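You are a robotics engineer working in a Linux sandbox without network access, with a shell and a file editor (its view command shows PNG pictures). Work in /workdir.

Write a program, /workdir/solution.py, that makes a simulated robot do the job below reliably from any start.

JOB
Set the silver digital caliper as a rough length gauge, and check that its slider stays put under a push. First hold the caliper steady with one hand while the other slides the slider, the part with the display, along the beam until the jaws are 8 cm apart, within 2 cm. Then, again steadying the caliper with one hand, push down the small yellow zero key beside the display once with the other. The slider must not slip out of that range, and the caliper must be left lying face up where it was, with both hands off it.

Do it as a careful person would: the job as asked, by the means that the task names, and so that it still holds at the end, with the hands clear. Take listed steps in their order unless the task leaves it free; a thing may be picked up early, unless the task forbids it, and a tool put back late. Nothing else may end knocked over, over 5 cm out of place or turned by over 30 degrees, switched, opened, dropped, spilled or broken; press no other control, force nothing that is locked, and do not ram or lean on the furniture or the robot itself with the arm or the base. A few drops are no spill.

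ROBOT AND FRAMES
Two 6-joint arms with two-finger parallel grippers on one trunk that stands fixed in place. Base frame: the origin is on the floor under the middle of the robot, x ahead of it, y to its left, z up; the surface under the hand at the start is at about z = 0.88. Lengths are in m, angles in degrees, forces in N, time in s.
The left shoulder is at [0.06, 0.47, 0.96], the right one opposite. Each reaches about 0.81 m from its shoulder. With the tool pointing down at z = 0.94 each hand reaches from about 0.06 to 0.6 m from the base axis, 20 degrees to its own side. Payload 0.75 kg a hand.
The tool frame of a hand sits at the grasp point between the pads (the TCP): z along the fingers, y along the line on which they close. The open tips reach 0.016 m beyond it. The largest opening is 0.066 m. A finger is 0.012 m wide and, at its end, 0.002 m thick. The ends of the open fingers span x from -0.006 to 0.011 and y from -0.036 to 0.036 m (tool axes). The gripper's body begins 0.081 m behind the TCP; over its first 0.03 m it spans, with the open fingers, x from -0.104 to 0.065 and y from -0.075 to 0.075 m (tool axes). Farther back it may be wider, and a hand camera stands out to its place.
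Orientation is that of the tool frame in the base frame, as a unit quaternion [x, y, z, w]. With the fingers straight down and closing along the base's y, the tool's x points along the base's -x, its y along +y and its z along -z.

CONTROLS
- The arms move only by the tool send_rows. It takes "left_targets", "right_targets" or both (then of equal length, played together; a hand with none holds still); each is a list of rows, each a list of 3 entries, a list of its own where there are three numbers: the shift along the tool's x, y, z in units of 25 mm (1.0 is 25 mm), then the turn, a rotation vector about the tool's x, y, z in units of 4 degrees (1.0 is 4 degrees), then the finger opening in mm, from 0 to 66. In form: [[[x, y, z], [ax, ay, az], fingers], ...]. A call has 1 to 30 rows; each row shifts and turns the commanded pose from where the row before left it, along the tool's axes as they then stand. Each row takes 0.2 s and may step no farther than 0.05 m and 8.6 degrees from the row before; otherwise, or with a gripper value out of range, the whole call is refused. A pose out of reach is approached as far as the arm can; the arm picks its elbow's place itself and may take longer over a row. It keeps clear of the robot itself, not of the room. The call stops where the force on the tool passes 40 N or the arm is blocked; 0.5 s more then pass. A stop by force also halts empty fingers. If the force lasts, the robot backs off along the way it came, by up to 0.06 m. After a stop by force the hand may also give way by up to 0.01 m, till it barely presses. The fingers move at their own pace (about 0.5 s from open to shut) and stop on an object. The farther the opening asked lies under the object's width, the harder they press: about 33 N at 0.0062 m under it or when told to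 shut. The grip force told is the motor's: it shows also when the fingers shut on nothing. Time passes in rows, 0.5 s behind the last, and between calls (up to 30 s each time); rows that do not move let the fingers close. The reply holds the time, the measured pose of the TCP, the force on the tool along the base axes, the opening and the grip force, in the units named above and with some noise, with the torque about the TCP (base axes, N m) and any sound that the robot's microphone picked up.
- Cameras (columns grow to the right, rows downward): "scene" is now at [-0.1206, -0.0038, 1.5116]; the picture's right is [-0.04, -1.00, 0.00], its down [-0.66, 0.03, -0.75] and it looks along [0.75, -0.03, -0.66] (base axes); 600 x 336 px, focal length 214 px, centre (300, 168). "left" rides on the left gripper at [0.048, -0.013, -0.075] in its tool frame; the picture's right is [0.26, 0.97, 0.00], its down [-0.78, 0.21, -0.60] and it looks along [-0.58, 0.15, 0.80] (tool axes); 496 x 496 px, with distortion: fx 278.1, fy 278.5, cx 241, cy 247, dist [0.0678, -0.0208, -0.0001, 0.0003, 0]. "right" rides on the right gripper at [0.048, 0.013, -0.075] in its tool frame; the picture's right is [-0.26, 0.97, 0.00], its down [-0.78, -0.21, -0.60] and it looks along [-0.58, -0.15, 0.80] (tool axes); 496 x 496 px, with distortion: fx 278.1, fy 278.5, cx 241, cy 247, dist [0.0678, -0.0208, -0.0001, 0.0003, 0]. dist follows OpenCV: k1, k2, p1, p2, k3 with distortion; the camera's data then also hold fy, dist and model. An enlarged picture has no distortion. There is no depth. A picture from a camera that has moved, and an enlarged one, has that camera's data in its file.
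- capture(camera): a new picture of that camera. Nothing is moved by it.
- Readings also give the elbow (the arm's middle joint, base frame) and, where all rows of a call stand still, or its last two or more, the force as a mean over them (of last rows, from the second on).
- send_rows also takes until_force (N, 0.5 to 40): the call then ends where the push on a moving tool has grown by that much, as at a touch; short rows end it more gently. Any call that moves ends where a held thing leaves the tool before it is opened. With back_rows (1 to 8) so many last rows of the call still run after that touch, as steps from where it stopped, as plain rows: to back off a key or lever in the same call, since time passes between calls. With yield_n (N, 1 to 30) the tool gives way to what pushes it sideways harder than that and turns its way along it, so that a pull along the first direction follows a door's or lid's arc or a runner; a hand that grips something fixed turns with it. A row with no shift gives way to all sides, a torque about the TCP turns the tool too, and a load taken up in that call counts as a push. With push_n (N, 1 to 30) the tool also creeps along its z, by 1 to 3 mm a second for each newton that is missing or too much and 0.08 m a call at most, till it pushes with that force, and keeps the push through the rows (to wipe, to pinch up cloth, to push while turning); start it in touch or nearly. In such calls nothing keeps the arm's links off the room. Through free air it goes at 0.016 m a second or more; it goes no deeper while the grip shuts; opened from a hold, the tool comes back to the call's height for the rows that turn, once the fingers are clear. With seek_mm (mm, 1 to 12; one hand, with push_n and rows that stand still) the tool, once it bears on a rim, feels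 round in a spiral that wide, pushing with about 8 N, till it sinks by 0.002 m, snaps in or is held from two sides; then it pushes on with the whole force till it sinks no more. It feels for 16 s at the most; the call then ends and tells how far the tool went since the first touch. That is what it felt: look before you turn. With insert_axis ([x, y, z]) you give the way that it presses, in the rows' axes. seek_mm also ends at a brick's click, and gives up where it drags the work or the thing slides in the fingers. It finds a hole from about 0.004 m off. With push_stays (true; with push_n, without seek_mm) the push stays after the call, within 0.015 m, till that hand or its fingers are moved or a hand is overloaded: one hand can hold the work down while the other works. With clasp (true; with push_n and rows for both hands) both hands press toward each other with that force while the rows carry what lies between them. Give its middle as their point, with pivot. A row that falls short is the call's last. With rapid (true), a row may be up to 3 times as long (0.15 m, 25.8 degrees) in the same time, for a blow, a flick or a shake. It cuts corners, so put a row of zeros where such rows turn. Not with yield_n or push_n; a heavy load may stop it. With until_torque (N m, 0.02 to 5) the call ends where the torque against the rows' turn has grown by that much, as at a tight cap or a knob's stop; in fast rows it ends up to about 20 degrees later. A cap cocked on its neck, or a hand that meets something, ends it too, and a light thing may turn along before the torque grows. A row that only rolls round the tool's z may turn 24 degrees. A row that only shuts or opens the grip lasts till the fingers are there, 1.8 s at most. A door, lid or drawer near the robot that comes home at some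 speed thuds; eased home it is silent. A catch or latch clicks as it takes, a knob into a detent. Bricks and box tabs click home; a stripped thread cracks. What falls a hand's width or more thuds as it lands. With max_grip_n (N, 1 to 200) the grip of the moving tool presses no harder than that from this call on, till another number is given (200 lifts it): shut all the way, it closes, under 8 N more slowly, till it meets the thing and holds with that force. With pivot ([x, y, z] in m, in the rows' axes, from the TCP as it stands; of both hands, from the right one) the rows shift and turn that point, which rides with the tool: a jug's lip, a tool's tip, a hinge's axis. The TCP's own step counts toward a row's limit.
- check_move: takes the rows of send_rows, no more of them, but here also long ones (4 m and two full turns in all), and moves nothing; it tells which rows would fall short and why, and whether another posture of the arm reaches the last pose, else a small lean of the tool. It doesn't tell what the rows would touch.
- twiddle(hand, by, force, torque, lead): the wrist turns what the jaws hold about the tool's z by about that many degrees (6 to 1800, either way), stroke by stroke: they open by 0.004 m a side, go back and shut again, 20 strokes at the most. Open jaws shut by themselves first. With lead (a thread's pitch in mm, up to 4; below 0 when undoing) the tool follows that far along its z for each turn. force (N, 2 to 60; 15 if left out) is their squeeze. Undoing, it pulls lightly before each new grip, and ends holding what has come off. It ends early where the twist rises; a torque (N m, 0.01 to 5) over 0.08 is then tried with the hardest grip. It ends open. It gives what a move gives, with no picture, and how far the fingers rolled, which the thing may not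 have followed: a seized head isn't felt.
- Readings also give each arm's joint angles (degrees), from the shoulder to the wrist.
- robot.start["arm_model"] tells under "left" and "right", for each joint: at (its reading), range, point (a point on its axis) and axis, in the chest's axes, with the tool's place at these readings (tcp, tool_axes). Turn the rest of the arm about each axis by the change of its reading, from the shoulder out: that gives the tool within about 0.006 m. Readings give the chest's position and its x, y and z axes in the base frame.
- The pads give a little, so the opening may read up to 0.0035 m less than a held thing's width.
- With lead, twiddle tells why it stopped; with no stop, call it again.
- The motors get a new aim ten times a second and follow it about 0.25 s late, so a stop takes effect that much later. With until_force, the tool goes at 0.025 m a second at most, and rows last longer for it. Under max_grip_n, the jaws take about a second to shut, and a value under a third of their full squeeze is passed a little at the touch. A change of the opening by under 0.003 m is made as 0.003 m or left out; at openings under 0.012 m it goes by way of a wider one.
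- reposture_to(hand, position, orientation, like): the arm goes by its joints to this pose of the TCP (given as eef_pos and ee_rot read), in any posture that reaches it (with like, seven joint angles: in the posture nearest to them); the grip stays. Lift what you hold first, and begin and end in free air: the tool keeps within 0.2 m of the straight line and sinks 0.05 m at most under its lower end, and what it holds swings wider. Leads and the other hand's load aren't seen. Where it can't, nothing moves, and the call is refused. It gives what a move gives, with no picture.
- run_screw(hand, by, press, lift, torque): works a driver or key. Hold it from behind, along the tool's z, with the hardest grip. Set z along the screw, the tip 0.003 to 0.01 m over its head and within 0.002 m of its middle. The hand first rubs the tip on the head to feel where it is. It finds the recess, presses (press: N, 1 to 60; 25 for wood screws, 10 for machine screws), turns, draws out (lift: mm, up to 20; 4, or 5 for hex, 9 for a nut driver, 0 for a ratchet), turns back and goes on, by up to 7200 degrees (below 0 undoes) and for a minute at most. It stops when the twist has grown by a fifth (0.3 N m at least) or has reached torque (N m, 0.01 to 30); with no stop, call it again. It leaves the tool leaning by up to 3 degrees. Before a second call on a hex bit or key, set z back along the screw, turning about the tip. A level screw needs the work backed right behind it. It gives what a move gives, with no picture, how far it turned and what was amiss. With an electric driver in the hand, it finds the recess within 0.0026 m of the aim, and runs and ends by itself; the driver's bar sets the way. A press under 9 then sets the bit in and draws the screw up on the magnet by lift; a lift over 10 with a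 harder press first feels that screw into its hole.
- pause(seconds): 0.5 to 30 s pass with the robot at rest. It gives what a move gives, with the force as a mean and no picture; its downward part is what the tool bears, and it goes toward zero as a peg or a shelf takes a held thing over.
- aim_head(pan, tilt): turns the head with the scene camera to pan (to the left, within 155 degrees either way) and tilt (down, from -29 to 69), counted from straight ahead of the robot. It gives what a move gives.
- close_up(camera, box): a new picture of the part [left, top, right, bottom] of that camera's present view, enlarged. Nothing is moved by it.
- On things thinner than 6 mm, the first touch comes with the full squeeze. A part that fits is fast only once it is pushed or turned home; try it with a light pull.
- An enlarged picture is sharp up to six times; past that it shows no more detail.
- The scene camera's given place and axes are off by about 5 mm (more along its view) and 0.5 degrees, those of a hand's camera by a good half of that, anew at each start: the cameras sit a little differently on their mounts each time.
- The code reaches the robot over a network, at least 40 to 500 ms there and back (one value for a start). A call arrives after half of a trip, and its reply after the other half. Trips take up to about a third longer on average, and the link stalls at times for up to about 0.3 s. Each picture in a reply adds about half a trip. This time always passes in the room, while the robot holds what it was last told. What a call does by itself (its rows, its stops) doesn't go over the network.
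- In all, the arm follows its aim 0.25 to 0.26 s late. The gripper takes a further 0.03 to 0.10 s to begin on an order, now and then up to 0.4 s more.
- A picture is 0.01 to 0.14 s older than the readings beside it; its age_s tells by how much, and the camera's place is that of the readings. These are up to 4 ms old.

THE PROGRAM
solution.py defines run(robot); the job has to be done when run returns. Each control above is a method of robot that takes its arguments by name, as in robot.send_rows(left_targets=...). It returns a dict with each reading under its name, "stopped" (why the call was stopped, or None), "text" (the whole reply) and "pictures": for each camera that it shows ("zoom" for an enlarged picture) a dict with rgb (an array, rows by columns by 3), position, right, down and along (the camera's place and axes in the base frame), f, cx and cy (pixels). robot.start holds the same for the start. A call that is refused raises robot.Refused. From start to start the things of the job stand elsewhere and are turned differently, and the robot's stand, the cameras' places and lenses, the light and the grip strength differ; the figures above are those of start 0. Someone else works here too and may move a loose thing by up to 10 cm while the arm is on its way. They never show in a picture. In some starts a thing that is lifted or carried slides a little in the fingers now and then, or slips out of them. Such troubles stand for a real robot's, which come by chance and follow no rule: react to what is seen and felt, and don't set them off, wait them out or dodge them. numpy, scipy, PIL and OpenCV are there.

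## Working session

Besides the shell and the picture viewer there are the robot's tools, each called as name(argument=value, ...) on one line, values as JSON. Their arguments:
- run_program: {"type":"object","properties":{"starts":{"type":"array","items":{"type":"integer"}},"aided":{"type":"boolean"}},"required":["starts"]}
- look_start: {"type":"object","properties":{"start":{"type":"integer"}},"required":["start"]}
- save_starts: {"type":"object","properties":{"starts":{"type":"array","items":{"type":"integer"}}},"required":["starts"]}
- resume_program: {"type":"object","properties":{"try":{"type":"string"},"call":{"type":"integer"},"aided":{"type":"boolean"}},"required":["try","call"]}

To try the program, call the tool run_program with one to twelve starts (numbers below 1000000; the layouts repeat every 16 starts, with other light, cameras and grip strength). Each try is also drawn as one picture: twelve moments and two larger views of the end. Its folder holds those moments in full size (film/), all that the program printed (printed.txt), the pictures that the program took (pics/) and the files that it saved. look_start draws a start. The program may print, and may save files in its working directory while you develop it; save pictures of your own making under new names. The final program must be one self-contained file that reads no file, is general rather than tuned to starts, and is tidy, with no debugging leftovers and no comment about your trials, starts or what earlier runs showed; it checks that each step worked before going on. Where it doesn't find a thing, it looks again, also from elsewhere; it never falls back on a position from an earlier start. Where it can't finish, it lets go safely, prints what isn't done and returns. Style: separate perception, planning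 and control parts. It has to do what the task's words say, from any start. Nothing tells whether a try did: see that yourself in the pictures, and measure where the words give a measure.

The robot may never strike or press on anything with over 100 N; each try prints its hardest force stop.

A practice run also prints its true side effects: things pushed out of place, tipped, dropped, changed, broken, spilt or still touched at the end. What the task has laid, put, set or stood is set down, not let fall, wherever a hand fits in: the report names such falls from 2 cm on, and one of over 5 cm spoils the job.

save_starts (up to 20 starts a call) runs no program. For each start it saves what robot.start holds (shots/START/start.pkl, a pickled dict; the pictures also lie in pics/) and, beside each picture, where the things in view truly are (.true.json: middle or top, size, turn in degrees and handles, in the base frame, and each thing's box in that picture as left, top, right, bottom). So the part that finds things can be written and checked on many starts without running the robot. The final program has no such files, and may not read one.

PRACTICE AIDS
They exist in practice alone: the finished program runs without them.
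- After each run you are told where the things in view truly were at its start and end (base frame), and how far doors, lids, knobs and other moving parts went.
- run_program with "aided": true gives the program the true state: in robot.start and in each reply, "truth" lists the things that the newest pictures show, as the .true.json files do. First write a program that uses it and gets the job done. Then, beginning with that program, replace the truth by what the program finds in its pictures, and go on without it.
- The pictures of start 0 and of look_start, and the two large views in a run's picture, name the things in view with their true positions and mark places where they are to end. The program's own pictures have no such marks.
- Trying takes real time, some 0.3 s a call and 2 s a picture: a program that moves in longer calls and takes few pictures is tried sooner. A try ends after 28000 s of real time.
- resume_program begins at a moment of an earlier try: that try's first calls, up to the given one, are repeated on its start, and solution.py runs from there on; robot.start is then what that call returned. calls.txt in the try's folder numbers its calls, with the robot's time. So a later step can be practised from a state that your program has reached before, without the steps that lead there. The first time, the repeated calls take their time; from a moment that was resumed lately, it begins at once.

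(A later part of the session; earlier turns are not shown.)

```bash
cd /workdir; python3 - <<'EOF'
import pickle, numpy as np, cv2
from scipy.spatial.transform import Rotation as Rot
np.set_printoptions(suppress=True,precision=4,linewidth=200)
tiles=[]
for s in range(16):
    d=pickle.load(open(f'shots/{s}/start.pkl','rb'))
    for h in ('left','right'):
        p=d['pictures'][h]; R=Rot.from_quat(d[h+'_ee_rot']).as_matrix()
        if s<5 and h=='left': print(s,h,R.T@(p['position']-d[h+'_eef_pos']),R.T@p['along'],R.T@p['right'],p['f'],p['cx'],p['cy'],p['dist'],p['rgb'].shape, d[h+'_width'])
    if s<8:
        h='left' if s<4 else 'right'
        im=d['pictures'][h]['rgb'][120:300,90:400,::-1]
        im=(255*(im/255.)**0.6).astype('u1')
        tiles.append(cv2.resize(im,None,fx=2.4,fy=2.4,interpolation=cv2.INTER_CUBIC))
cv2.imwrite('m1.png',np.vstack([np.hstack(tiles[i:i+2]) for i in range(0,8,2)]))
EOF
```

```text
0 left [ 0.0475 -0.012  -0.0746] [-0.5759  0.1533  0.803 ] [ 0.2555  0.9668 -0.0012] 278.1 241.0 247.0 [ 0.0678 -0.0208 -0.0001  0.0003  0.    ] (496, 496, 3) 0.0661
1 left [ 0.0475 -0.0121 -0.0749] [-0.5771  0.1531  0.8022] [ 0.2561  0.9667 -0.0003] 278.1 241.0 247.0 [ 0.0678 -0.0208 -0.0001  0.0003  0.    ] (496, 496, 3) 0.066
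2 left [ 0.0481 -0.0133 -0.0745] [-0.5776  0.1549  0.8015] [ 0.2564  0.9667 -0.002 ] 278.1 241.0 247.0 [ 0.0678 -0.0208 -0.0001  0.0003  0.    ] (496, 496, 3) 0.0661
3 left [ 0.0488 -0.0131 -0.0746] [-0.5781  0.1538  0.8013] [ 0.2563  0.9666 -0.0006] 278.1 241.0 247.0 [ 0.0678 -0.0208 -0.0001  0.0003  0.    ] (496, 496, 3) 0.066
4 left [ 0.0484 -0.0124 -0.0746] [-0.5766  0.1533  0.8026] [ 0.2557  0.9668 -0.0009] 278.1 241.0 247.0 [ 0.0678 -0.0208 -0.0001  0.0003  0.    ] (496, 496, 3) 0.066
```

View /workdir/m1.png

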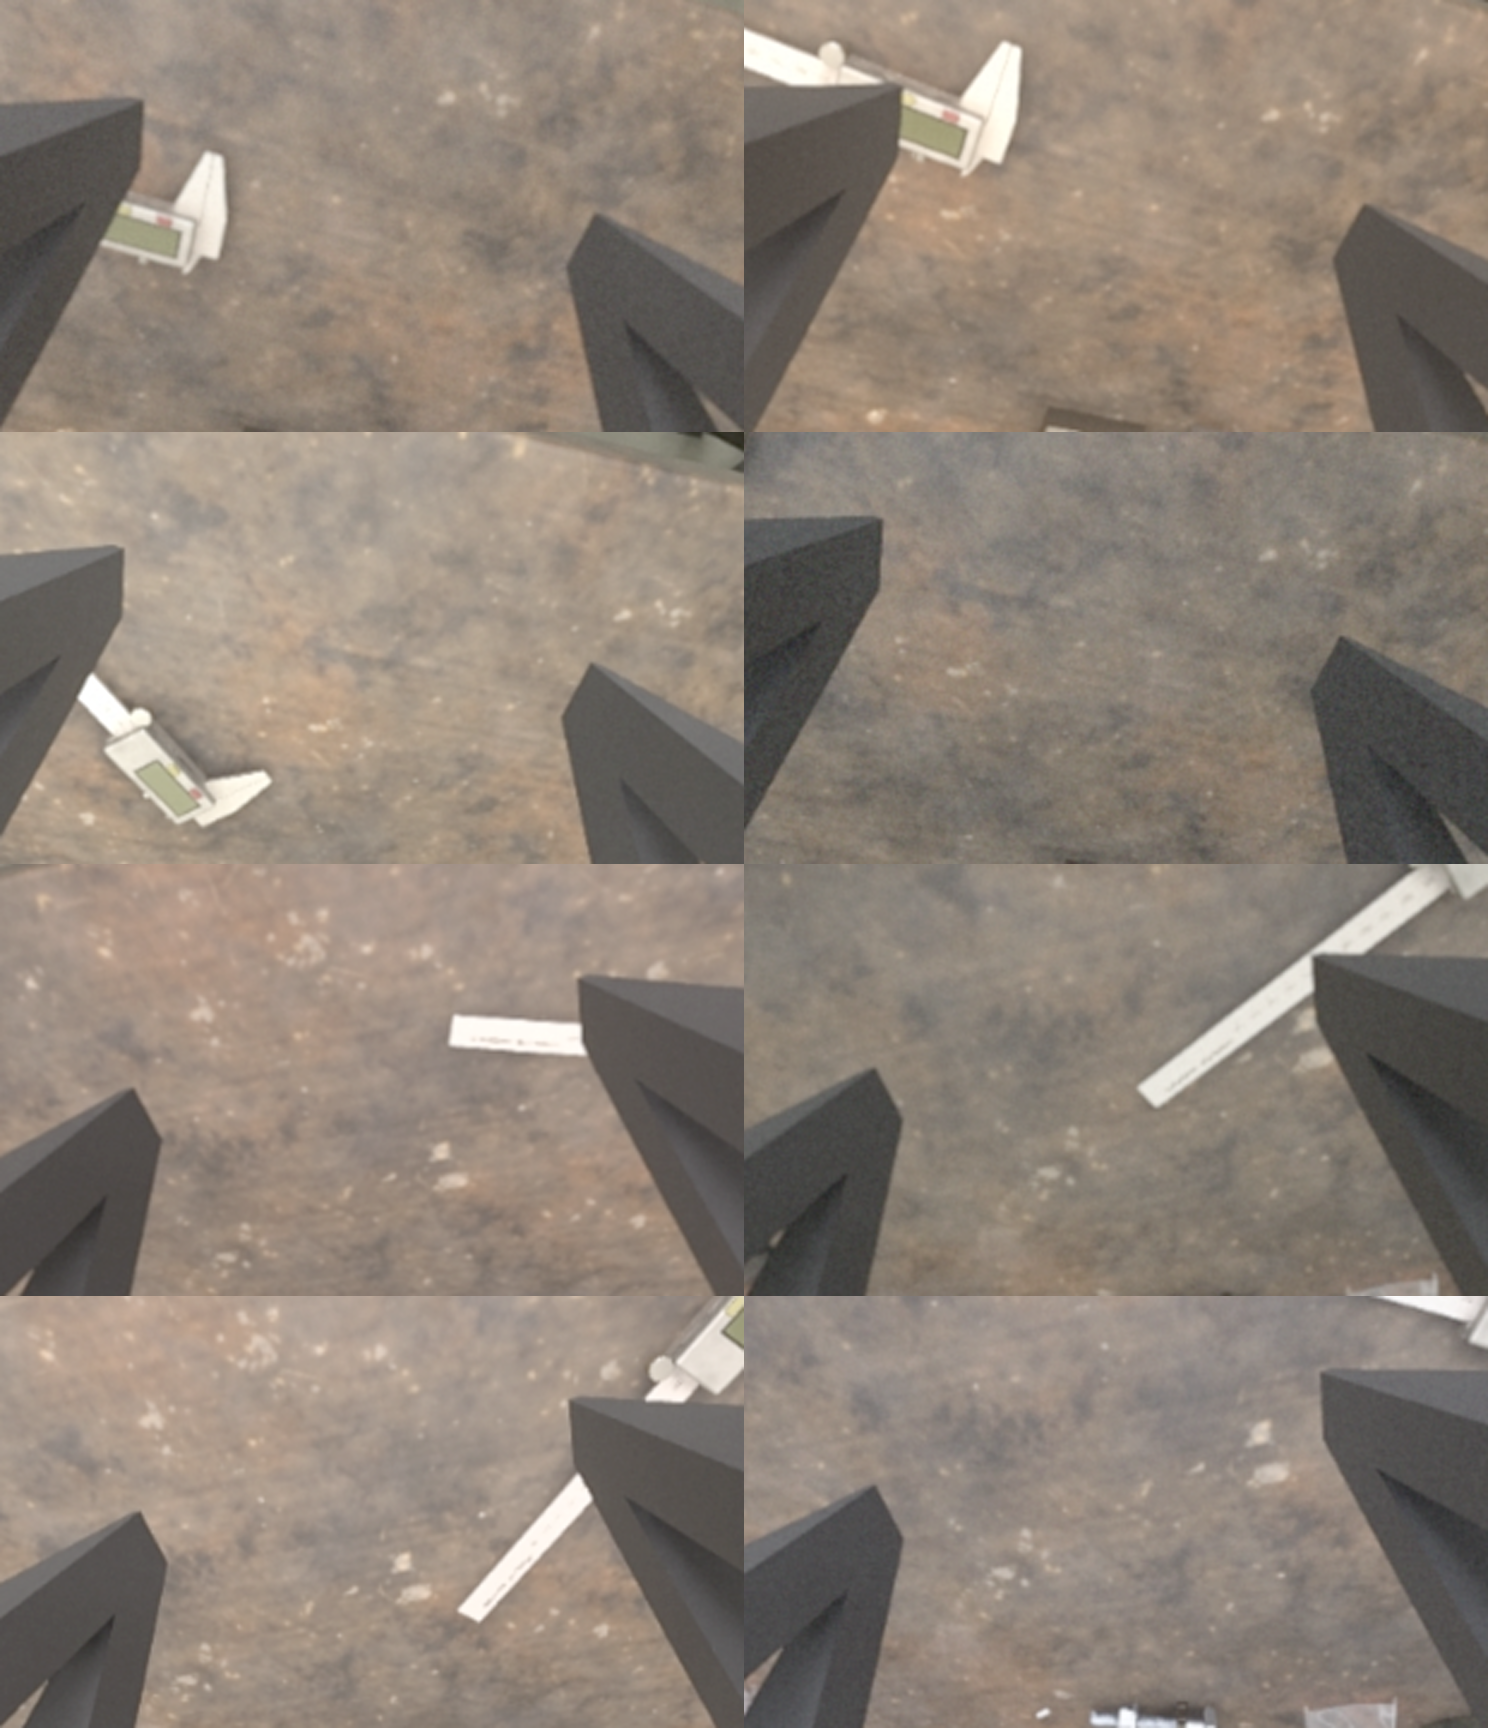

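```bash
cd /workdir; python3 - <<'EOF'
import pickle, numpy as np, cv2
from scipy.spatial.transform import Rotation as Rot
np.set_printoptions(suppress=True,precision=1,linewidth=200)
D={0:[(143,101),(139,165),(0,428),(0,108),(596,213),(567,267),(604,432),(744,288)],
1:[(901,86),(897,150),(744,428),(744,92),(1364,205),(1333,259),(1371,432),(1488,268)],
2:[(123,548),(121,612),(0,838),(0,553),(592,662),(562,717),(594,864),(744,742)],
3:[(882,520),(879,587),(744,830),(744,520),(1341,636),(1311,690),(1350,864),(1488,712)],
4:[(134,1088),(161,1140),(131,1296),(0,1160),(579,979),(582,1041),(726,1296),(744,989)],
5:[(875,1069),(902,1121),(866,1296),(744,1138),(1314,957),(1316,1020),(1473,1296),(1488,958)],
6:[(140,1512),(167,1564),(133,1728),(0,1587),(570,1400),(574,1463),(722,1728),(744,1402)],
7:[(875,1486),(902,1538),(862,1728),(744,1555),(1322,1373),(1324,1438),(1487,1728),(1488,1371)]}
A=[]
for s,pts in D.items():
    d=pickle.load(open(f'shots/{s}/start.pkl','rb')); h='left' if s<4 else 'right'
    p=d['pictures'][h]; R=Rot.from_quat(d[h+'_ee_rot']).as_matrix()
    C=R.T@(p['position']-d[h+'_eef_pos'])*1000; M=R.T@np.array([p['right'],p['down'],p['along']]).T
    uv=(np.array(pts)-[(s%2)*744,(s//2)*432])/2.4+[90,120]
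    n=cv2.undistortPoints(uv[:,None],np.array([[p['f'],0,p['cx']],[0,p['fy'],p['cy']],[0,0,1]]),p['dist'])[:,0]
    ray=np.c_[n,np.ones(8)]@M.T
    # depth from the two apexes being 66 apart at equal z
    a,b=ray[0]/ray[0,2],ray[4]/ray[4,2]; dz=66/(b[1]-a[1]); Ct=np.array([0,-33,16])-a*dz; Ct[0]=C[0]
    print(s,h,C,'from tips',Ct,'apex x',Ct[0]+a[0]*dz,Ct[0]+b[0]*dz)
    Ct[0]=6-(a[0]+b[0])/2*dz
    P=np.array([Ct+r*((-33 if k<4 else 33)-Ct[1])/r[1] for k,r in enumerate(ray)])
    Q=[Ct+ray[k]*(-10-Ct[2])/ray[k][2] for k in (3,7)]
    print('    ',P[[1,2,5,6]][:,[0,2]].ravel(),'| upper at z=-10',np.array(Q).ravel())
EOF
```

```text
0 left [ 47.5 -12.  -74.6] from tips [ 47.5 -13.  -72.3] apex x 9.367108262990918 9.416017572411015
     [ -3.5  16.   -8.2 -29.5  -3.8  15.9  -9.8 -13.2] | upper at z=-10 [ 13.  -39.8 -10.   12.6  39.6 -10. ]
1 left [ 47.5 -12.1 -74.9] from tips [ 47.5 -14.9 -70.8] apex x 12.27854401856267 11.958897635472638
     [ -3.1  16.5  -6.1 -32.2  -3.8  16.1 -10.9 -12.8] | upper at z=-10 [ 12.4 -41.  -10.   12.9  34.9 -10. ]
2 left [ 48.1 -13.3 -74.5] from tips [ 48.1 -11.8 -68.1] apex x 8.849946612671474 8.903301770354325
     [ -3.5  16.5  -8.1 -22.2  -3.9  16.   -9.   -9.4] | upper at z=-10 [ 14.8 -36.7 -10.   13.1  39.2 -10. ]
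3 left [ 48.8 -13.1 -74.6] from tips [ 48.8 -12.4 -71.9] apex x 12.070674634303387 11.989905157016409
     [ -3.8  16.5  -7.9 -27.5  -3.9  16.2 -10.1 -14.2] | upper at z=-10 [ 13.5 -38.9 -10.   12.2  39.4 -10. ]
4 right [ 49.3  12.2 -73.9] from tips [ 49.3  13.5 -72.7] apex x 8.92434102094073 8.769566454740946
     [ -3.4  15.6  -9.8 -11.7  -3.9  16.8  -5.5 -31. ] | upper at z=-10 [ 13.1 -38.2 -10.   12.6  42.2 -10. ]
5 right [ 49.5  13.2 -73.9] from tips [ 49.5  13.9 -75.4] apex x 10.867108360068109 11.285212091950982
     [ -3.7  15.8 -10.9 -15.3  -4.   17.6  -5.5 -35.3] | upper at z=-10 [ 12.2 -38.4 -10.   12.5  43.6 -10. ]
6 right [ 48.5  11.6 -73.8] from tips [ 48.5  13.6 -76.3] apex x 7.606297874264044 8.355882252316462
     [ -4.2  15.8 -10.4 -14.5  -3.6  16.5  -5.5 -34.4] | upper at z=-10 [ 12.  -40.5 -10.   12.9  44.  -10. ]
7 right [ 47.   13.3 -73.7] from tips [ 47.   12.5 -75.5] apex x 10.826480362317518 10.728502431319072
     [ -3.2  15.9 -10.8 -17.5  -4.1  17.3  -8.5 -35. ] | upper at z=-10 [ 12.  -38.4 -10.   12.2  42.3 -10. ]
```

```bash
mkdir -p /workdir/src; cd /workdir; cat > src/a_head.py <<'EOF'
"""Set a digital caliper to 8 cm and press its zero key, steadying it with the other hand.

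One hand pinches the tail of the beam.  The other, fingers shut, pushes the slider
open by its front face and then presses the yellow key.  The head camera finds the
caliper; the hand cameras measure it against the fingertips before every touch.

Poses are 4x4 matrices; lengths are in m and angles in degrees unless marked.
The caliper's frame: u from the fixed jaw's face toward the tail, v across the beam
away from the long jaws, z up from the top of the beam.
"""
from dataclasses import dataclass, replace
from itertools import product

import cv2
import numpy as np
from scipy.ndimage import map_coordinates
from scipy.spatial.transform import Rotation

MM = 1e-3
UP = np.array([0.0, 0.0, 1.0])
HANDS = ("left", "right")

GAP, GAP_TOLERANCE = 80 * MM, 20 * MM
BENCH_Z = 0.88


class JobError(Exception):
    """A step did not work and the job cannot go on."""


class CaliperMoved(JobError):
    """The caliper is not where it was last seen."""


# ======================================================================== geometry

def make_pose(rotation=np.eye(3), position=(0.0, 0.0, 0.0)):
    pose = np.eye(4)
    pose[:3, :3], pose[:3, 3] = rotation, position
    return pose


def transform(pose, points):
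    return np.asarray(points) @ pose[:3, :3].T + pose[:3, 3]


def turn(axes, degrees):
    return Rotation.from_euler(axes, degrees, degrees=True).as_matrix()


def rotation_vector(rotation):
    return Rotation.from_matrix(rotation).as_rotvec()


def from_rotation_vector(vector):
    return Rotation.from_rotvec(vector).as_matrix()


def heading(pose):
    return np.degrees(np.arctan2(pose[1, 0], pose[0, 0]))


def wrap(degrees):
    return (degrees + 180.0) % 360.0 - 180.0


def blend(start, end, share):
    """The pose that lies the given share of the way from start to end."""
    swing = rotation_vector(start[:3, :3].T @ end[:3, :3])
    return make_pose(start[:3, :3] @ from_rotation_vector(share * swing),
                     start[:3, 3] + share * (end[:3, 3] - start[:3, 3]))


def distance(start, end):
    """Length and angle between two poses."""
    swing = rotation_vector(start[:3, :3].T @ end[:3, :3])
    return np.linalg.norm(end[:3, 3] - start[:3, 3]), np.degrees(np.linalg.norm(swing))


EOF
cat > src/b_shapes.py <<'EOF'
# ========================================================================== shapes

BEAM_LENGTH, BEAM_WIDTH, BEAM_THICKNESS = 232 * MM, 16 * MM, 3 * MM
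BEAM_HEIGHT = 6.5 * MM                       # top of the beam over the slider's underside
SLIDER_BOX = np.array([[1.3, -13.5, -6.5], [65.0, 14.0, 8.4]]) * MM
WHEEL_BOX = np.array([[64.0, -20.0, -6.0], [76.0, -8.0, 2.8]]) * MM
ZERO_KEY = np.array([36.0, -10.8, 9.6]) * MM  # middle of the key's top, jaws shut
POWER_KEY = np.array([16.0, -10.8, 9.6]) * MM
FULL_TRAVEL = 150 * MM

# Lines of contrast in mm, each with its brighter side to the left as seen from above:
# (part, weight, height, corners).  A "face" shows only when the jaws are apart.
CALIPER_LINES = (
    ("beam", 0.4, 0.0, ((0, -8), (232, -8))),
    ("beam", 0.4, 0.0, ((232, 8), (6, 8))),
    ("tail", 2.0, 0.0, ((232, -8), (232, 8))),
    ("head", 1.0, 0.0, ((-4, 8), (-12, 8), (-12, -16), (-4, -48), (0, -48))),
    ("head face", 1.0, 0.0, ((0, -48), (0, -8))),
    ("slider face", 1.0, 0.0, ((0, -15), (0, -48))),
    ("slider", 1.0, 0.0, ((0, -48), (4, -48), (14, -16))),
    ("slider", 0.4, 7.8, ((42, -13.2), (62, -13.2))),
    ("slider", 0.4, 7.8, ((63, 13.7), (5, 13.7))),
    ("slider", 1.0, 8.55, ((6.6, -7.4), (6.6, 9.5), (46.5, 9.5), (46.5, -7.4), (41, -7.4))),
    ("slider", 1.0, 8.55, ((31, -7.4), (21, -7.4))),
    ("slider", 0.5, 9.0, ((12, -12.5), (12, -9))),
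    ("slider", 0.5, 9.0, ((20, -9), (20, -12.5))),
    ("slider", 0.5, 9.0, ((32, -12.5), (32, -9))),
    ("slider", 0.5, 9.0, ((40, -9), (40, -12.5))),
)

# A finger in the tool frame, in mm: x, distance outward from its inner face, z.
FINGER_RIM = np.array([[15.1, 4.0, 0.0], [10.1, 0.3, 16.0], [0.3, 0.0, 16.0], [-3.3, 0.0, 0.0]]) * MM
FINGER_HULLS = (
    np.array([[10.1, 0, 16], [0.3, 0, 16], [10.1, 2, 16], [0.3, 2, 16],
              [27, 0, -40], [-14, 0, -40], [27, 22, -40], [-14, 22, -40]]) * MM,
    np.array([[31, 0, -36], [-14, 0, -40], [31, 22, -36], [-14, 22, -40],
              [35, 0, -58], [-20, 0, -66], [35, 24, -58], [-20, 24, -66]]) * MM,
)
TIP_X, TIP_Z, TIP_THICKNESS = np.array([0.3, 10.1]) * MM, 16 * MM, 1.5 * MM
OPEN = 66 * MM

# The hand as balls (x, y, z, radius): fingers, rail, camera, side bracket, wrist.
HAND_BALLS = np.array(
    [[5, 0, 0, 12], [5, 0, -35, 30]] + [[0, y, -85, 25] for y in (-56, -28, 0, 28, 56)]
    + [[52, 0, -82, 22], [-83, 0, -115, 34], [-45, 0, -120, 22],
       [0, 0, -130, 35], [0, 0, -170, 38], [0, 0, -200, 40]]) * MM


@dataclass(frozen=True)
class Edges:
    """Short pieces of a thing's lines of contrast, in the thing's own frame."""
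    points: np.ndarray
    steps: np.ndarray        # each piece from its beginning to its end
    weights: np.ndarray
    parts: np.ndarray

    @classmethod
    def along(cls, lines, spacing):
        pieces = []
        for part, weight, corners in lines:
            for a, b in zip(corners[:-1], corners[1:]):
                count = max(1, round(np.linalg.norm(b - a) / spacing))
                pieces += [(a + (b - a) * (k + 0.5) / count, (b - a) / count, weight, part)
                           for k in range(count)]
        return cls(*map(np.array, zip(*pieces)))

    def select(self, keep):
        return Edges(self.points[keep], self.steps[keep], self.weights[keep], self.parts[keep])

    def on(self, part):
        return np.char.startswith(self.parts, part)


def caliper_edges(spacing):
    return Edges.along([(part, weight, np.array([(u, v, z) for u, v in corners]) * MM)
                        for part, weight, z, corners in CALIPER_LINES], spacing)


def on_finger(points, side, opening):
    """Points of a finger's description in the tool frame; side is the sign of its y."""
    return (points + [0.0, opening / 2, 0.0]) * [1, side, 1]


def finger_edges(opening):
    return Edges.along([("finger", 1.0, on_finger(FINGER_RIM, side, opening)[::side])
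                        for side in (-1, 1)], 1 * MM)


def hand_balls(tool):
    return np.c_[transform(tool, HAND_BALLS[:, :3]), HAND_BALLS[:, 3]]


@dataclass(frozen=True)
class Caliper:
    pose: np.ndarray
    gap: float

    @classmethod
    def lying(cls, x, y, yaw, gap, bench_z=BENCH_Z):
        """A caliper that rests on the bench with the rear of its slider and its tail."""
        rear = SLIDER_BOX[1, 0] + gap
        slope = (BEAM_HEIGHT - BEAM_THICKNESS) / (BEAM_LENGTH - rear)
        return cls(make_pose(turn("ZY", [yaw, np.degrees(slope)]),
                             [x, y, bench_z + BEAM_HEIGHT + slope * rear]), gap)

    def at(self, point):
        return transform(self.pose, point)

    def on_slider(self, point):
        return self.at(np.add(point, [self.gap, 0.0, 0.0]))

    @property
    def middle(self):
        return self.at([BEAM_LENGTH / 2, 0.0, 0.0])


EOF
cat > src/c_perception.py <<'EOF'
# ====================================================================== perception

DIRECTIONS = 12          # edge directions told apart in a coarse search
UNSEEN = 0.25            # what a hidden piece of edge counts in a coarse search
FINE_EDGES, COARSE_EDGES = caliper_edges(1.5 * MM), caliper_edges(5 * MM)


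class View:
    """A picture with its camera, and what is known to stand in the way."""

    def __init__(self, picture, pose=None, balls=()):
        self.rgb = np.asarray(picture["rgb"], np.float32)
        self.pose = camera_pose(picture) if pose is None else pose
        self.focal = np.array([picture["f"], picture.get("fy", picture["f"])])
        self.centre = np.array([picture["cx"], picture["cy"]]) - 0.5
        self.distortion = np.array(picture.get("dist", np.zeros(5)), float)
        self.size = np.array(self.rgb.shape[1::-1])
        self.balls = np.reshape(balls, (-1, 4))
        self.covered = np.zeros(self.rgb.shape[:2], np.uint8)
        # In its darkest channel all but bare metal is dark: bench, display and keys.
        self.metal = cv2.GaussianBlur(self.rgb, (0, 0), 0.8).min(axis=2)

    def project(self, points):
        local = (points - self.pose[:3, 3]) @ self.pose[:3, :3]
        x, y = (local[..., k] / np.maximum(local[..., 2], 1e-3) for k in (0, 1))
        k1, k2, p1, p2, k3 = self.distortion
        r2 = np.minimum(x * x + y * y, 2.5)
        radial = 1 + r2 * (k1 + r2 * (k2 + r2 * k3))
        return self.centre + self.focal * np.stack(
            [x * radial + 2 * p1 * x * y + p2 * (r2 + 2 * x * x),
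             y * radial + 2 * p2 * x * y + p1 * (r2 + 2 * y * y)], axis=-1)

    def cover_fingers(self, tool, opening):
        for side, hull in product((-1, 1), FINGER_HULLS):
            pixels = self.project(transform(tool, on_finger(hull, side, opening)))
            outline = cv2.convexHull(np.clip(pixels, -4000, 4000).astype(np.int32))
            cv2.fillConvexPoly(self.covered, outline, 1)
        self.covered = cv2.dilate(self.covered, np.ones((9, 9), np.uint8))

    def shows(self, pixels):
        inside = np.all((pixels > 3) & (pixels < self.size - 4), axis=-1)
        column, row = np.clip(pixels, 0, self.size - 1).astype(int).T
        return inside & (self.covered[row, column] == 0)

    def behind_balls(self, points):
        rays = self.pose[:3, 3] - points
        offsets = self.balls[None, :, :3] - points[:, None]
        share = np.einsum("nbk,nk->nb", offsets, rays) / np.sum(rays ** 2, axis=1)[:, None]
        miss = np.linalg.norm(offsets - np.clip(share, 0, 1)[..., None] * rays[:, None], axis=2)
        return np.any(miss < self.balls[:, 3], axis=1)

    def colour(self, point):
        column, row = np.round(self.project(point)).astype(int)
        return self.rgb[row - 1:row + 2, column - 1:column + 2].mean(axis=(0, 1))

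    def box_around(self, points):
        pixels = self.project(points)
        low = np.clip(pixels.min(axis=0), 0, self.size - 40)
        high = np.clip(pixels.max(axis=0), low + 39, self.size)
        return [int(edge) for edge in (*low, *high)]


def camera_pose(picture):
    axes = np.array([picture["right"], picture["down"], picture["along"]], float).T
    return make_pose(Rotation.from_matrix(axes).as_matrix(), picture["position"])


def behind_box(points, eye, box):
    rays = eye - points
    rays = np.where(np.abs(rays) < 1e-9, 1e-9, rays)
    a, b = (box[0] - points) / rays, (box[1] - points) / rays
    return np.maximum(np.minimum(a, b).max(axis=1), 0) < np.maximum(a, b).min(axis=1)


class Model:
    """Edges with an expected pose, and how far the pose and the slider may be off.

    A state holds the departure from what is expected, in units of the doubts:
    a turn about the pivot (3), a shift (3) and the slider's travel (1).
    """

    def __init__(self, edges, pose, pivot, turn_doubt, shift_doubt, gap=0.0, gap_doubt=0.0):
        self.edges, self.expected, self.pivot, self.expected_gap = edges, pose, pivot, gap
        self.doubts = np.r_[np.radians(turn_doubt) * np.ones(3), shift_doubt * np.ones(3), gap_doubt]

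    def pose(self, state):
        change = state * self.doubts
        rotation = from_rotation_vector(change[:3])
        return make_pose(rotation, self.pivot - rotation @ self.pivot + change[3:6]) @ self.expected

    def gap(self, state):
        return self.expected_gap + state[6] * self.doubts[6]

    def local_points(self, edges, state):
        return edges.points + np.outer(edges.on("slider"), [self.gap(state), 0.0, 0.0])

    def pixels(self, view, edges, state):
        return view.project(transform(self.pose(state), self.local_points(edges, state)))

    def unhidden(self, view, state):
        return self.edges

    def layout(self, view, state):
        """The unhidden edges with their pixels, the way to their bright sides, and their weights."""
        edges = self.unhidden(view, state)
        pixels = self.pixels(view, edges, state)
        along = self.pixels(view, replace(edges, points=edges.points + edges.steps), state) - pixels
        length = np.linalg.norm(along, axis=1) + 1e-9
        normals = np.c_[along[:, 1], -along[:, 0]] / length[:, None]
        return edges, pixels, normals, edges.weights * length


class CaliperModel(Model):
    def unhidden(self, view, state):
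        pose, gap = self.pose(state), self.gap(state)
        points = self.local_points(self.edges, state)
        eye = transform(np.linalg.inv(pose), view.pose[:3, 3])
        hidden = view.behind_balls(transform(pose, points))
        margin = np.array([[-1, -1, 0], [1, 1, 0]]) * MM + [gap, 0.0, 0.0]
        for box in (SLIDER_BOX, WHEEL_BOX):
            hidden |= behind_box(points, eye, box + margin) & (points[:, 2] < 5 * MM)
        if gap < 5 * MM:
            hidden |= np.char.endswith(self.edges.parts, "face")
        return self.edges.select(~hidden)


@dataclass(frozen=True)
class Fit:
    state: np.ndarray
    pose: np.ndarray
    gap: float
    found: dict              # for each part, the pixels of edge that were found
    expected: dict           # and those that should have been in sight
    doubt: np.ndarray        # covariance of the state

    def share(self, *parts):
        parts = parts or self.expected
        return sum(self.found[p] for p in parts) / (sum(self.expected[p] for p in parts) + 1e-9)

    @property
    def merit(self):
        return (sum(self.found.values()) - 0.4 * sum(self.expected.values())
                - 1.5 * np.sum(self.state ** 2))


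def find_steps(view, pixels, normals, reach, contrast):
    """For each piece, the offset along its normal to a step up in brightness, or NaN."""
    offsets = np.arange(-reach - 1.5, reach + 1.6, 0.5)
    spots = pixels[:, None] + offsets[:, None] * normals[:, None]
    profile = map_coordinates(view.metal, [spots[..., 1], spots[..., 0]], order=1, mode="nearest")
    rise = profile[:, 4:] - profile[:, :-4]
    level = (profile[:, 4:] + profile[:, :-4]) / 2 + 20
    left, peak, right = rise[:, :-2], rise[:, 1:-1], rise[:, 2:]
    strength = np.where((peak >= left) & (peak > right), peak / level[:, 1:-1], 0)
    offsets = offsets[3:-3]
    best = np.argmax(np.minimum(strength, 3 * contrast) * (1 - 0.5 * (offsets / reach) ** 2), axis=1)
    pick = np.arange(len(pixels)), best
    bend = np.minimum(left[pick] - 2 * peak[pick] + right[pick], -1e-6)
    exact = offsets[best] + 0.25 * (left[pick] - right[pick]) / bend
    return np.where(strength[pick] > contrast, exact, np.nan)


def improve(view, model, state, edges, directions, errors, weights):
    """One Gauss-Newton step that moves the edges by the errors along the directions."""
    here = model.pixels(view, edges, state)
    slopes = np.array([np.sum((model.pixels(view, edges, state + 1e-3 * unit) - here) * directions, axis=1)
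                       for unit in np.eye(7)]).T / 1e-3
    doubt = np.linalg.inv(slopes.T @ (weights[:, None] * slopes) + np.eye(7))
    return state + doubt @ (slopes.T @ (weights * errors) - state), doubt


def refine(view, model, state, reaches=(8, 6, 4, 3, 2, 2), contrast=0.14):
    """Pull the model onto the picture's edges."""
    for reach in reaches:
        edges, pixels, normals, weights = model.layout(view, state)
        weights = weights * view.shows(pixels)
        errors = find_steps(view, pixels, normals, reach, contrast)
        hit, errors = np.isfinite(errors), np.nan_to_num(errors)
        trust = 0.15 * weights * hit / (1 + (3 * errors / reach) ** 2)
        state, doubt = improve(view, model, state, edges, normals, errors, trust)
    found = weights * (hit & (np.abs(errors) < 1.2))
    parts = {part.split()[0] for part in model.edges.parts}
    return Fit(state, model.pose(state), model.gap(state),
               {part: found[edges.on(part)].sum() for part in parts},
               {part: weights[edges.on(part)].sum() for part in parts}, doubt)


def direction_maps(metal, unseen, slack):
    """For each direction, how clearly a step up in brightness lies within slack pixels."""
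    level = np.log(metal + 20)
    dx, dy = (cv2.Sobel(level, cv2.CV_32F, k, 1 - k) / 8 for k in (1, 0))
    strength = np.clip((np.hypot(dx, dy) - 0.04) / 0.12, 0, 1)
    angle = np.arctan2(dy, dx)
    spread = np.ones((2 * slack + 1,) * 2, np.uint8)
    maps = []
    for k in range(DIRECTIONS):
        agrees = np.clip((np.cos(angle - 2 * np.pi * k / DIRECTIONS) - 0.8) / 0.14, 0, 1)
        near = cv2.blur(cv2.dilate((strength * agrees).astype(np.float32), spread), (3, 3))
        maps.append(np.where(unseen, np.float32(UNSEEN), near))
    return np.array(maps)


def score_shifts(maps, pixels, normals, weights, size):
    """How well the edges fit the maps when shifted right and down by 0 .. size - 1 pixels."""
    bins = np.round(np.arctan2(normals[:, 1], normals[:, 0]) * DIRECTIONS / (2 * np.pi)).astype(int)
    corners = np.round(pixels).astype(int)
    inside = np.all((corners >= 0) & (corners + size <= maps.shape[:0:-1]), axis=1)
    score = np.zeros(size[::-1], np.float32)
    for k, (x, y), weight in zip(bins[inside] % DIRECTIONS, corners[inside], weights[inside]):
        score += np.float32(weight) * maps[k, y:y + size[1], x:x + size[0]]
    return (score + UNSEEN * weights[~inside].sum()) / (weights.sum() + 1e-9)


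def search(view, model, coarse_edges, reach, tries, contrast=0.14):
    """Find the model within reach pixels of where it is expected."""
    half = reach // 2
    shrunk = cv2.resize(view.metal, None, fx=0.5, fy=0.5, interpolation=cv2.INTER_AREA)
    covered = cv2.resize(view.covered, shrunk.shape[::-1], interpolation=cv2.INTER_NEAREST) > 0
    maps = np.pad(direction_maps(shrunk, covered, 1), [(0, 0)] + [(2 * half, 2 * half)] * 2,
                  constant_values=UNSEEN)
    coarse = copy(model)
    coarse.edges = coarse_edges
    guesses = []
    for state in np.random.default_rng(0).normal(size=(tries, 7)) * (np.arange(tries) > 0)[:, None]:
        edges, pixels, normals, weights = coarse.layout(view, state)
        near = np.all((pixels > -reach) & (pixels < view.size + reach), axis=1)
        if near.sum() < 6:
            continue
        score = score_shifts(maps, pixels[near] / 2 + half, normals[near], np.sqrt(weights[near]),
                             np.array([2 * half + 1] * 2))
        _, best, _, corner = cv2.minMaxLoc(score)
        guesses.append((best, state, edges.select(near), pixels[near] + 2 * (np.array(corner) - half)))
    fits = [refine(view, model, np.zeros(7), contrast=contrast)]
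    for _, state, edges, targets in sorted(guesses, key=lambda guess: -guess[0])[:6]:
        twice = edges.select(np.repeat(np.arange(len(targets)), 2))
        axes = np.tile(np.eye(2), (len(targets), 1))
        for _ in range(3):
            errors = (targets - model.pixels(view, edges, state)).ravel()
            state, _ = improve(view, model, state, twice, axes, errors, np.full(len(errors), 0.1))
        fits.append(refine(view, model, state, contrast=contrast))
    return max(fits, key=lambda fit: fit.merit)


def fit_fingers(view, tool, opening):
    """The tool's pose as the hand's own camera sees its open fingers, or None."""
    edges = finger_edges(opening)
    model = Model(edges, tool, view.pose[:3, 3], 0.3, 3 * MM)
    fit = search(view, model, edges.select(slice(None, None, 2)), 30, 8, contrast=0.08)
    return fit if fit.share() > 0.7 else None


def scan_bench(view, area, gap):
    """The likeliest places of the caliper in an area (x0, y0, x1, y1) of the bench."""
    cell, border = 2 * MM, 70
    xs, ys = (np.arange(area[k] - border * cell, area[k + 2] + border * cell, cell) for k in (0, 1))
    grid = np.stack([*np.meshgrid(xs, ys), np.full((len(ys), len(xs)), BENCH_Z + BEAM_HEIGHT)], axis=-1)
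    pixels = view.project(grid).astype(np.float32)
    plan = cv2.remap(view.metal, pixels[..., 0], pixels[..., 1], cv2.INTER_LINEAR,
                     borderMode=cv2.BORDER_REPLICATE)
    maps = direction_maps(plan, np.zeros(plan.shape, bool), 1)
    size = np.array(plan.shape[::-1]) - 2 * border
    centre = np.r_[np.mean(np.reshape(area, (2, 2)), axis=0), BENCH_Z + BEAM_HEIGHT]
    best, best_yaw = np.zeros(size[::-1], np.float32), np.zeros(size[::-1])
    for yaw in np.arange(-180, 180, 2.0):
        caliper = centred_caliper(centre, yaw, gap)
        model = CaliperModel(COARSE_EDGES, caliper.pose, centre, 0, 0, gap)
        edges = model.unhidden(view, np.zeros(7))
        points = caliper.at(model.local_points(edges, np.zeros(7)))
        rays = view.pose[:3, 3] - points
        points += rays * (centre[2] - points[:, 2:]) / rays[:, 2:]
        normals = np.cross(UP, edges.steps @ caliper.pose[:3, :3].T)
        score = score_shifts(maps, (points - centre)[:, :2] / cell + border, normals, edges.weights, size)
        best_yaw[score > best] = yaw
        best = np.maximum(best, score)
    places = []
    for _ in range(4):
        _, score, _, (column, row) = cv2.minMaxLoc(best)
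        places.append((score, centred_caliper([xs[column + border], ys[row + border]],
                                              best_yaw[row, column], gap)))
        cv2.circle(best, (column, row), 10, 0, -1)
    return places


def centred_caliper(middle, yaw, gap):
    x, y = middle[:2] - turn("z", yaw)[:2, 0] * BEAM_LENGTH / 2
    return Caliper.lying(x, y, yaw, gap)


def fit_from_head(view, caliper):
    """The caliper in an enlarged picture of the head camera."""
    model = CaliperModel(FINE_EDGES, caliper.pose, caliper.middle, np.array([1, 1, 2.5]),
                         np.array([10, 10, 4]) * MM, caliper.gap, 2 * MM)
    return search(view, model, COARSE_EDGES, 30, 20)


def fit_from_hand(view, caliper, tool, rough, gap_doubt):
    """The caliper in a hand's picture; rough while that hand has not yet seen it."""
    turn_doubt, shift_doubt, reach, tries = (3.0, 7 * MM, 80, 250) if rough else (1.5, 3 * MM, 30, 50)
    model = CaliperModel(FINE_EDGES, caliper.pose, tool[:3, 3], turn_doubt, shift_doubt,
                         caliper.gap, gap_doubt)
    return search(view, model, COARSE_EDGES, reach, tries)


EOF
sed -i 's/^from dataclasses import dataclass, replace/from copy import copy\nfrom dataclasses import dataclass, replace/' src/a_head.py
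cat > dev/vis.py <<'EOF'
import sys, json, pickle, time, glob, numpy as np, cv2
np.set_printoptions(suppress=True,precision=2,linewidth=200)
import types
S=types.ModuleType('S'); sys.modules['S']=S
exec(''.join(open(f).read() for f in sorted(glob.glob('/workdir/src/[a-z]_*.py'))),S.__dict__)
def load(path):
    j=json.load(open(path[:-4]+'.json')); j['rgb']=cv2.imread(path)[...,::-1]; return j
def overlay(view,model,state,scale=1.5,text=''):
    im=cv2.resize(view.rgb[...,::-1].astype('u1'),None,fx=scale,fy=scale,interpolation=cv2.INTER_CUBIC)
    cs,_=cv2.findContours(cv2.resize(view.covered,im.shape[1::-1],interpolation=0),cv2.RETR_LIST,cv2.CHAIN_APPROX_SIMPLE)
    cv2.drawContours(im,cs,-1,(255,128,0),1)
    e,px,n,w=model.layout(view,state); sh=view.shows(px); err=S.find_steps(view,px,n,2,.14)
    for p,s,r in zip(px,sh,err):
        if s: cv2.circle(im,tuple(int(v) for v in np.round(((p+.5)*scale-.5)*16)),16,(0,255,0) if abs(r)<1.2 else (0,0,255),-1,cv2.LINE_AA,4)
    cv2.putText(im,text,(4,14),0,.45,(0,255,255))
    return im
def sheet(ims,cols,out='/workdir/m1.png'):
    h=max(i.shape[0] for i in ims);w=max(i.shape[1] for i in ims)
    m=np.zeros((h*((len(ims)+cols-1)//cols),w*cols,3),'u1')
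    for k,i in enumerate(ims): m[k//cols*h:k//cols*h+i.shape[0],k%cols*w:k%cols*w+i.shape[1]]=i
    cv2.imwrite(out,m)
def fmt(f): return ' '.join(f'{p}:{f.found[p]:.0f}/{f.expected[p]:.0f}' for p in sorted(f.found))
EOF
cat > dev/t_fingers.py <<'EOF'
from vis import *
from scipy.spatial.transform import Rotation as Rot
ims=[];sts=[]
for s in range(16):
    d=pickle.load(open(f'/workdir/shots/{s}/start.pkl','rb'))
    for h in S.HANDS:
        tool=S.make_pose(Rot.from_quat(d[h+'_ee_rot']).as_matrix(),d[h+'_eef_pos'])
        v=S.View(d['pictures'][h]); t=time.time()
        edges=S.finger_edges(d[h+'_width']); m=S.Model(edges,tool,v.pose[:3,3],.3,3e-3)
        f=S.search(v,m,edges.select(slice(None,None,2)),30,8,.08)
        rel=np.linalg.inv(tool)@f.pose; sts.append(rel[:3,3]*1000)
        print(s,h,fmt(f),rel[:3,3]*1000,np.degrees(S.rotation_vector(rel[:3,:3])),round(time.time()-t,2))
        if s<2: v.cover_fingers(f.pose,d[h+'_width']); ims.append(overlay(v,m,f.state))
print(np.mean(sts,0),np.std(sts,0))
sheet(ims,2)
EOF
cd dev; python3 t_fingers.py | tail -14
```

```text
9 right finger:19/191 [ 6.36 -7.66  1.2 ] [0.1  0.08 0.14] 0.05
10 left finger:23/181 [-3.44  8.98 -0.94] [-0.12 -0.05 -0.08] 0.05
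10 right finger:6/192 [-0.69  0.7  -0.47] [-0.01 -0.01 -0.  ] 0.05
11 left finger:54/196 [ 6.89  7.41 -0.96] [-0.12  0.05 -0.12] 0.05
11 right finger:32/187 [-0.95 11.25  2.94] [-0.19  0.01 -0.1 ] 0.05
12 left finger:16/188 [ 0.35  0.29 -0.  ] [-0.01  0.01 -0.  ] 0.05
12 right finger:14/197 [ 1.48  6.48 -0.52] [-0.1   0.02 -0.05] 0.05
13 left finger:19/184 [-5.51  5.13 -1.88] [-0.07 -0.09 -0.05] 0.05
13 right finger:33/185 [5.82 8.51 0.57] [-0.11  0.1  -0.1 ] 0.05
14 left finger:3/189 [-0.02 -0.57 -0.14] [ 0.01 -0.    0.  ] 0.05
14 right finger:29/187 [-2.38 -8.45 -2.1 ] [ 0.11 -0.03  0.1 ] 0.05
15 left finger:18/188 [-1.24 -0.39 -0.62] [ 0.01 -0.01 -0.  ] 0.05
15 right finger:48/186 [6.78 7.84 6.02] [-0.17  0.12  0.01] 0.05
[0.76 1.19 0.01] [3.28 5.62 1.87]
```

View /workdir/m1.png

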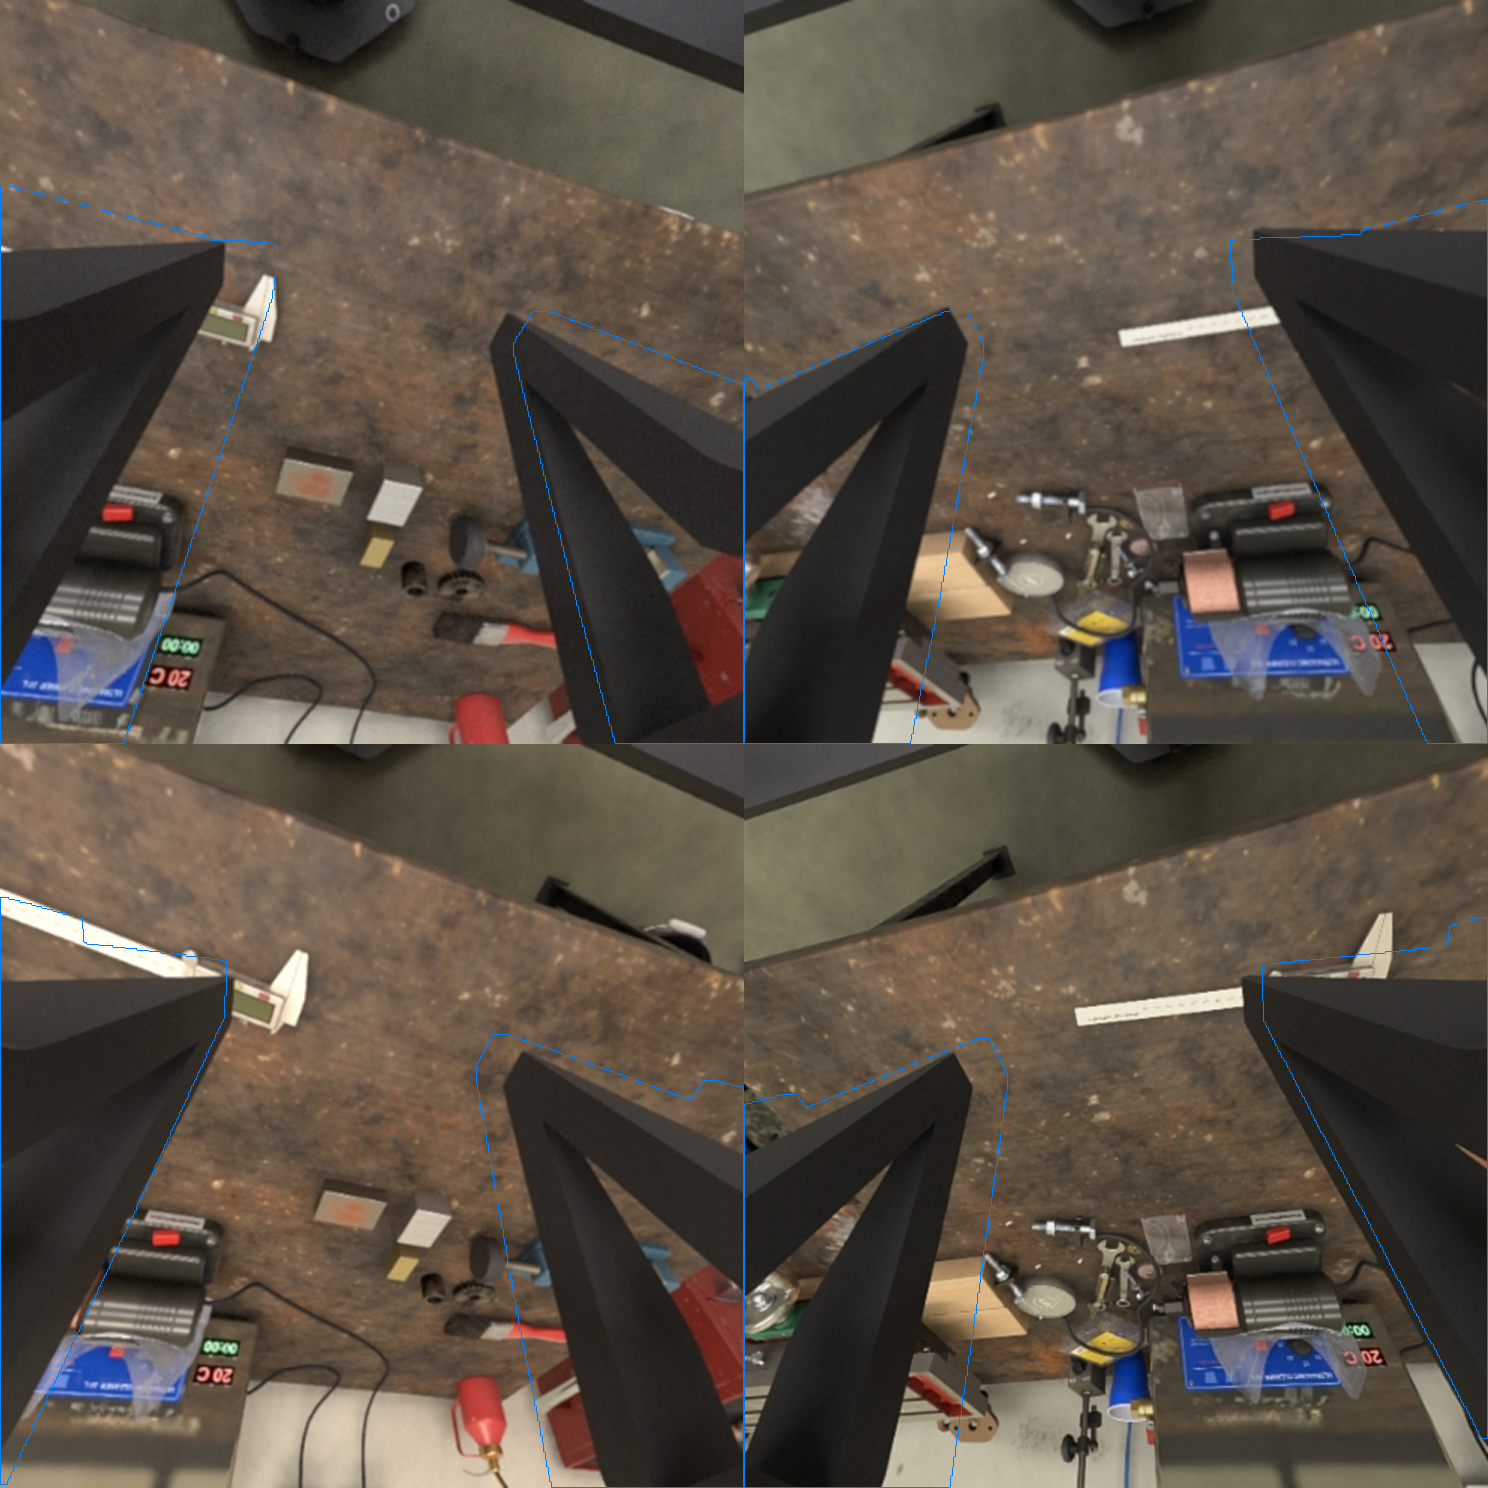

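```bash
cd /workdir; python3 - <<'EOF'
import re
s=open('src/b_shapes.py').read()
s=s.replace("opening)[::side])","opening)[::-side])")
open('src/b_shapes.py','w').write(s)
s=open('src/c_perception.py').read()
s=s.replace("def __init__(self, picture, pose=None, balls=()):","def __init__(self, picture, pose=None, balls=(), channel=np.min):")
s=s.replace("self.metal = cv2.GaussianBlur(self.rgb, (0, 0), 0.8).min(axis=2)","self.grey = channel(cv2.GaussianBlur(self.rgb, (0, 0), 0.8), axis=2)").replace("view.metal","view.grey").replace("(metal","(grey")
open('src/c_perception.py','w').write(s)
EOF
cat > dev/t_fingers.py <<'EOF'
from vis import *
from scipy.spatial.transform import Rotation as Rot
from scipy.optimize import least_squares
data=[]
for s in range(16):
    d=pickle.load(open(f'/workdir/shots/{s}/start.pkl','rb'))
    for h in S.HANDS:
        tool=S.make_pose(Rot.from_quat(d[h+'_ee_rot']).as_matrix(),d[h+'_eef_pos'])
        data.append((s,h,d[h+'_width'],tool,S.View(d['pictures'][h],channel=np.max)))
for it in range(4):
    sts=[];obs=[];sh=[]
    for s,h,w,tool,v in data:
        edges=S.finger_edges(w); m=S.Model(edges,tool,v.pose[:3,3],.3,3e-3)
        f=S.search(v,m,edges.select(slice(None,None,2)),30,8,.08)
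        rel=np.linalg.inv(tool)@f.pose; sts.append(np.r_[rel[:3,3]*1000,np.degrees(S.rotation_vector(rel[:3,:3]))]); sh.append(f.share())
        e,px,n,wt=m.layout(v,f.state); err=S.find_steps(v,px,n,4,.08); ok=np.isfinite(err)
        obs.append((v,f,m,w,(px+n*np.nan_to_num(err)[:,None])[ok],n[ok],ok))
    print(np.round(sh,2)); print(np.mean(sts,0),np.std(sts,0))
    R0=S.FINGER_RIM.copy(); counts=[max(1,round(np.linalg.norm(b-a)/1e-3)) for a,b in zip(R0[:-1],R0[1:])]
    def rim(x):
        R=R0.copy(); R[0,0]+=x[0];R[0,1]+=x[1];R[1,0]+=x[2];R[2,0]+=x[3];R[2,2]+=x[4];R[3,0]+=x[5];R[3,1]+=x[6]; return R
    def res(x):
        R=rim(x*1e-3); r=[]
        P=np.concatenate([[a+(b-a)*(k+.5)/c for k in range(c)] for a,b,c in zip(R[:-1],R[1:],counts)])
        for i,(v,f,m,w,t,n,ok) in enumerate(obs):
            Q=np.r_[S.on_finger(P,-1,w),S.on_finger(P,1,w)[::-1]]
            st=x[7+7*i:14+7*i]
            r+=list(np.sum((v.project(S.transform(m.pose(st),Q))[ok]-t)*n,1))+list(st)
        return np.r_[r,x[:7]*.3]
    x=least_squares(res,np.r_[np.zeros(7),np.concatenate([o[1].state for o in obs])],loss='cauchy',max_nfev=6)
    S.FINGER_RIM=rim(x.x*1e-3); print(S.FINGER_RIM.ravel()*1000,np.median(np.abs(x.fun)))
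ims=[]
for v,f,m,w,*_ in obs[4:8]:
    a=overlay(v,m,f.state,3)[360:900,300:1200]; ims.append(a)
sheet(ims,2)
EOF
cd dev; python3 t_fingers.py | tail -14
```

```text
[0.93 0.87 0.84 0.85 0.92 0.84 0.86 0.92 0.9  0.93 0.83 0.82 0.9  0.84 0.89 0.89 0.88 0.87 0.93 0.86 0.95 0.86 0.86 0.92 0.91 0.87 0.91 0.9  0.91 0.83 0.93 0.79]
[-0.94  0.01  0.28  0.    0.02 -0.01] [2.65 2.19 3.   0.11 0.04 0.18]
[14.54  5.37  0.   10.41  0.3  16.    0.49  0.   15.46 -4.35  1.09  0.  ] 0.13804850929605705
[1.   1.   0.99 1.   1.   0.98 1.   1.   0.99 0.99 0.99 0.97 1.   1.   0.99 1.   1.   1.   0.99 1.   0.99 1.   0.94 1.   1.   1.   1.   0.99 1.   0.99 0.98 0.89]
[-1.24  0.02  0.8   0.01 -0.   -0.01] [2.69 2.21 3.05 0.13 0.04 0.22]
[12.94  7.41  0.    9.44  0.3  16.   -0.5   0.   15.29 -5.68  1.35  0.  ] 0.12020750522500412
[1.   1.   1.   1.   1.   0.98 1.   1.   0.99 1.   0.99 0.98 1.   1.   0.97 1.   1.   1.   1.   1.   0.98 1.   0.94 1.   1.   1.   1.   0.96 1.   0.99 0.98 0.92]
[-0.31  0.02  0.94  0.01  0.02 -0.01] [2.72 2.22 3.06 0.1  0.03 0.18]
[12.67  7.18  0.    9.2   0.3  16.   -0.76  0.   15.28 -5.92  1.34  0.  ] 0.11380969642320175
[1.   1.   1.   1.   1.   0.98 1.   1.   0.99 0.99 0.99 0.98 1.   1.   0.99 1.   1.   1.   0.99 1.   0.98 1.   0.95 1.   1.   1.   1.   0.98 1.   0.99 0.98 0.92]
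[-0.03  0.02  0.97  0.01  0.01 -0.01] [2.71 2.22 3.06 0.1  0.03 0.19]
[12.62  7.18  0.    9.14  0.3  16.   -0.82  0.   15.28 -5.97  1.33  0.  ] 0.11471599750264153
```

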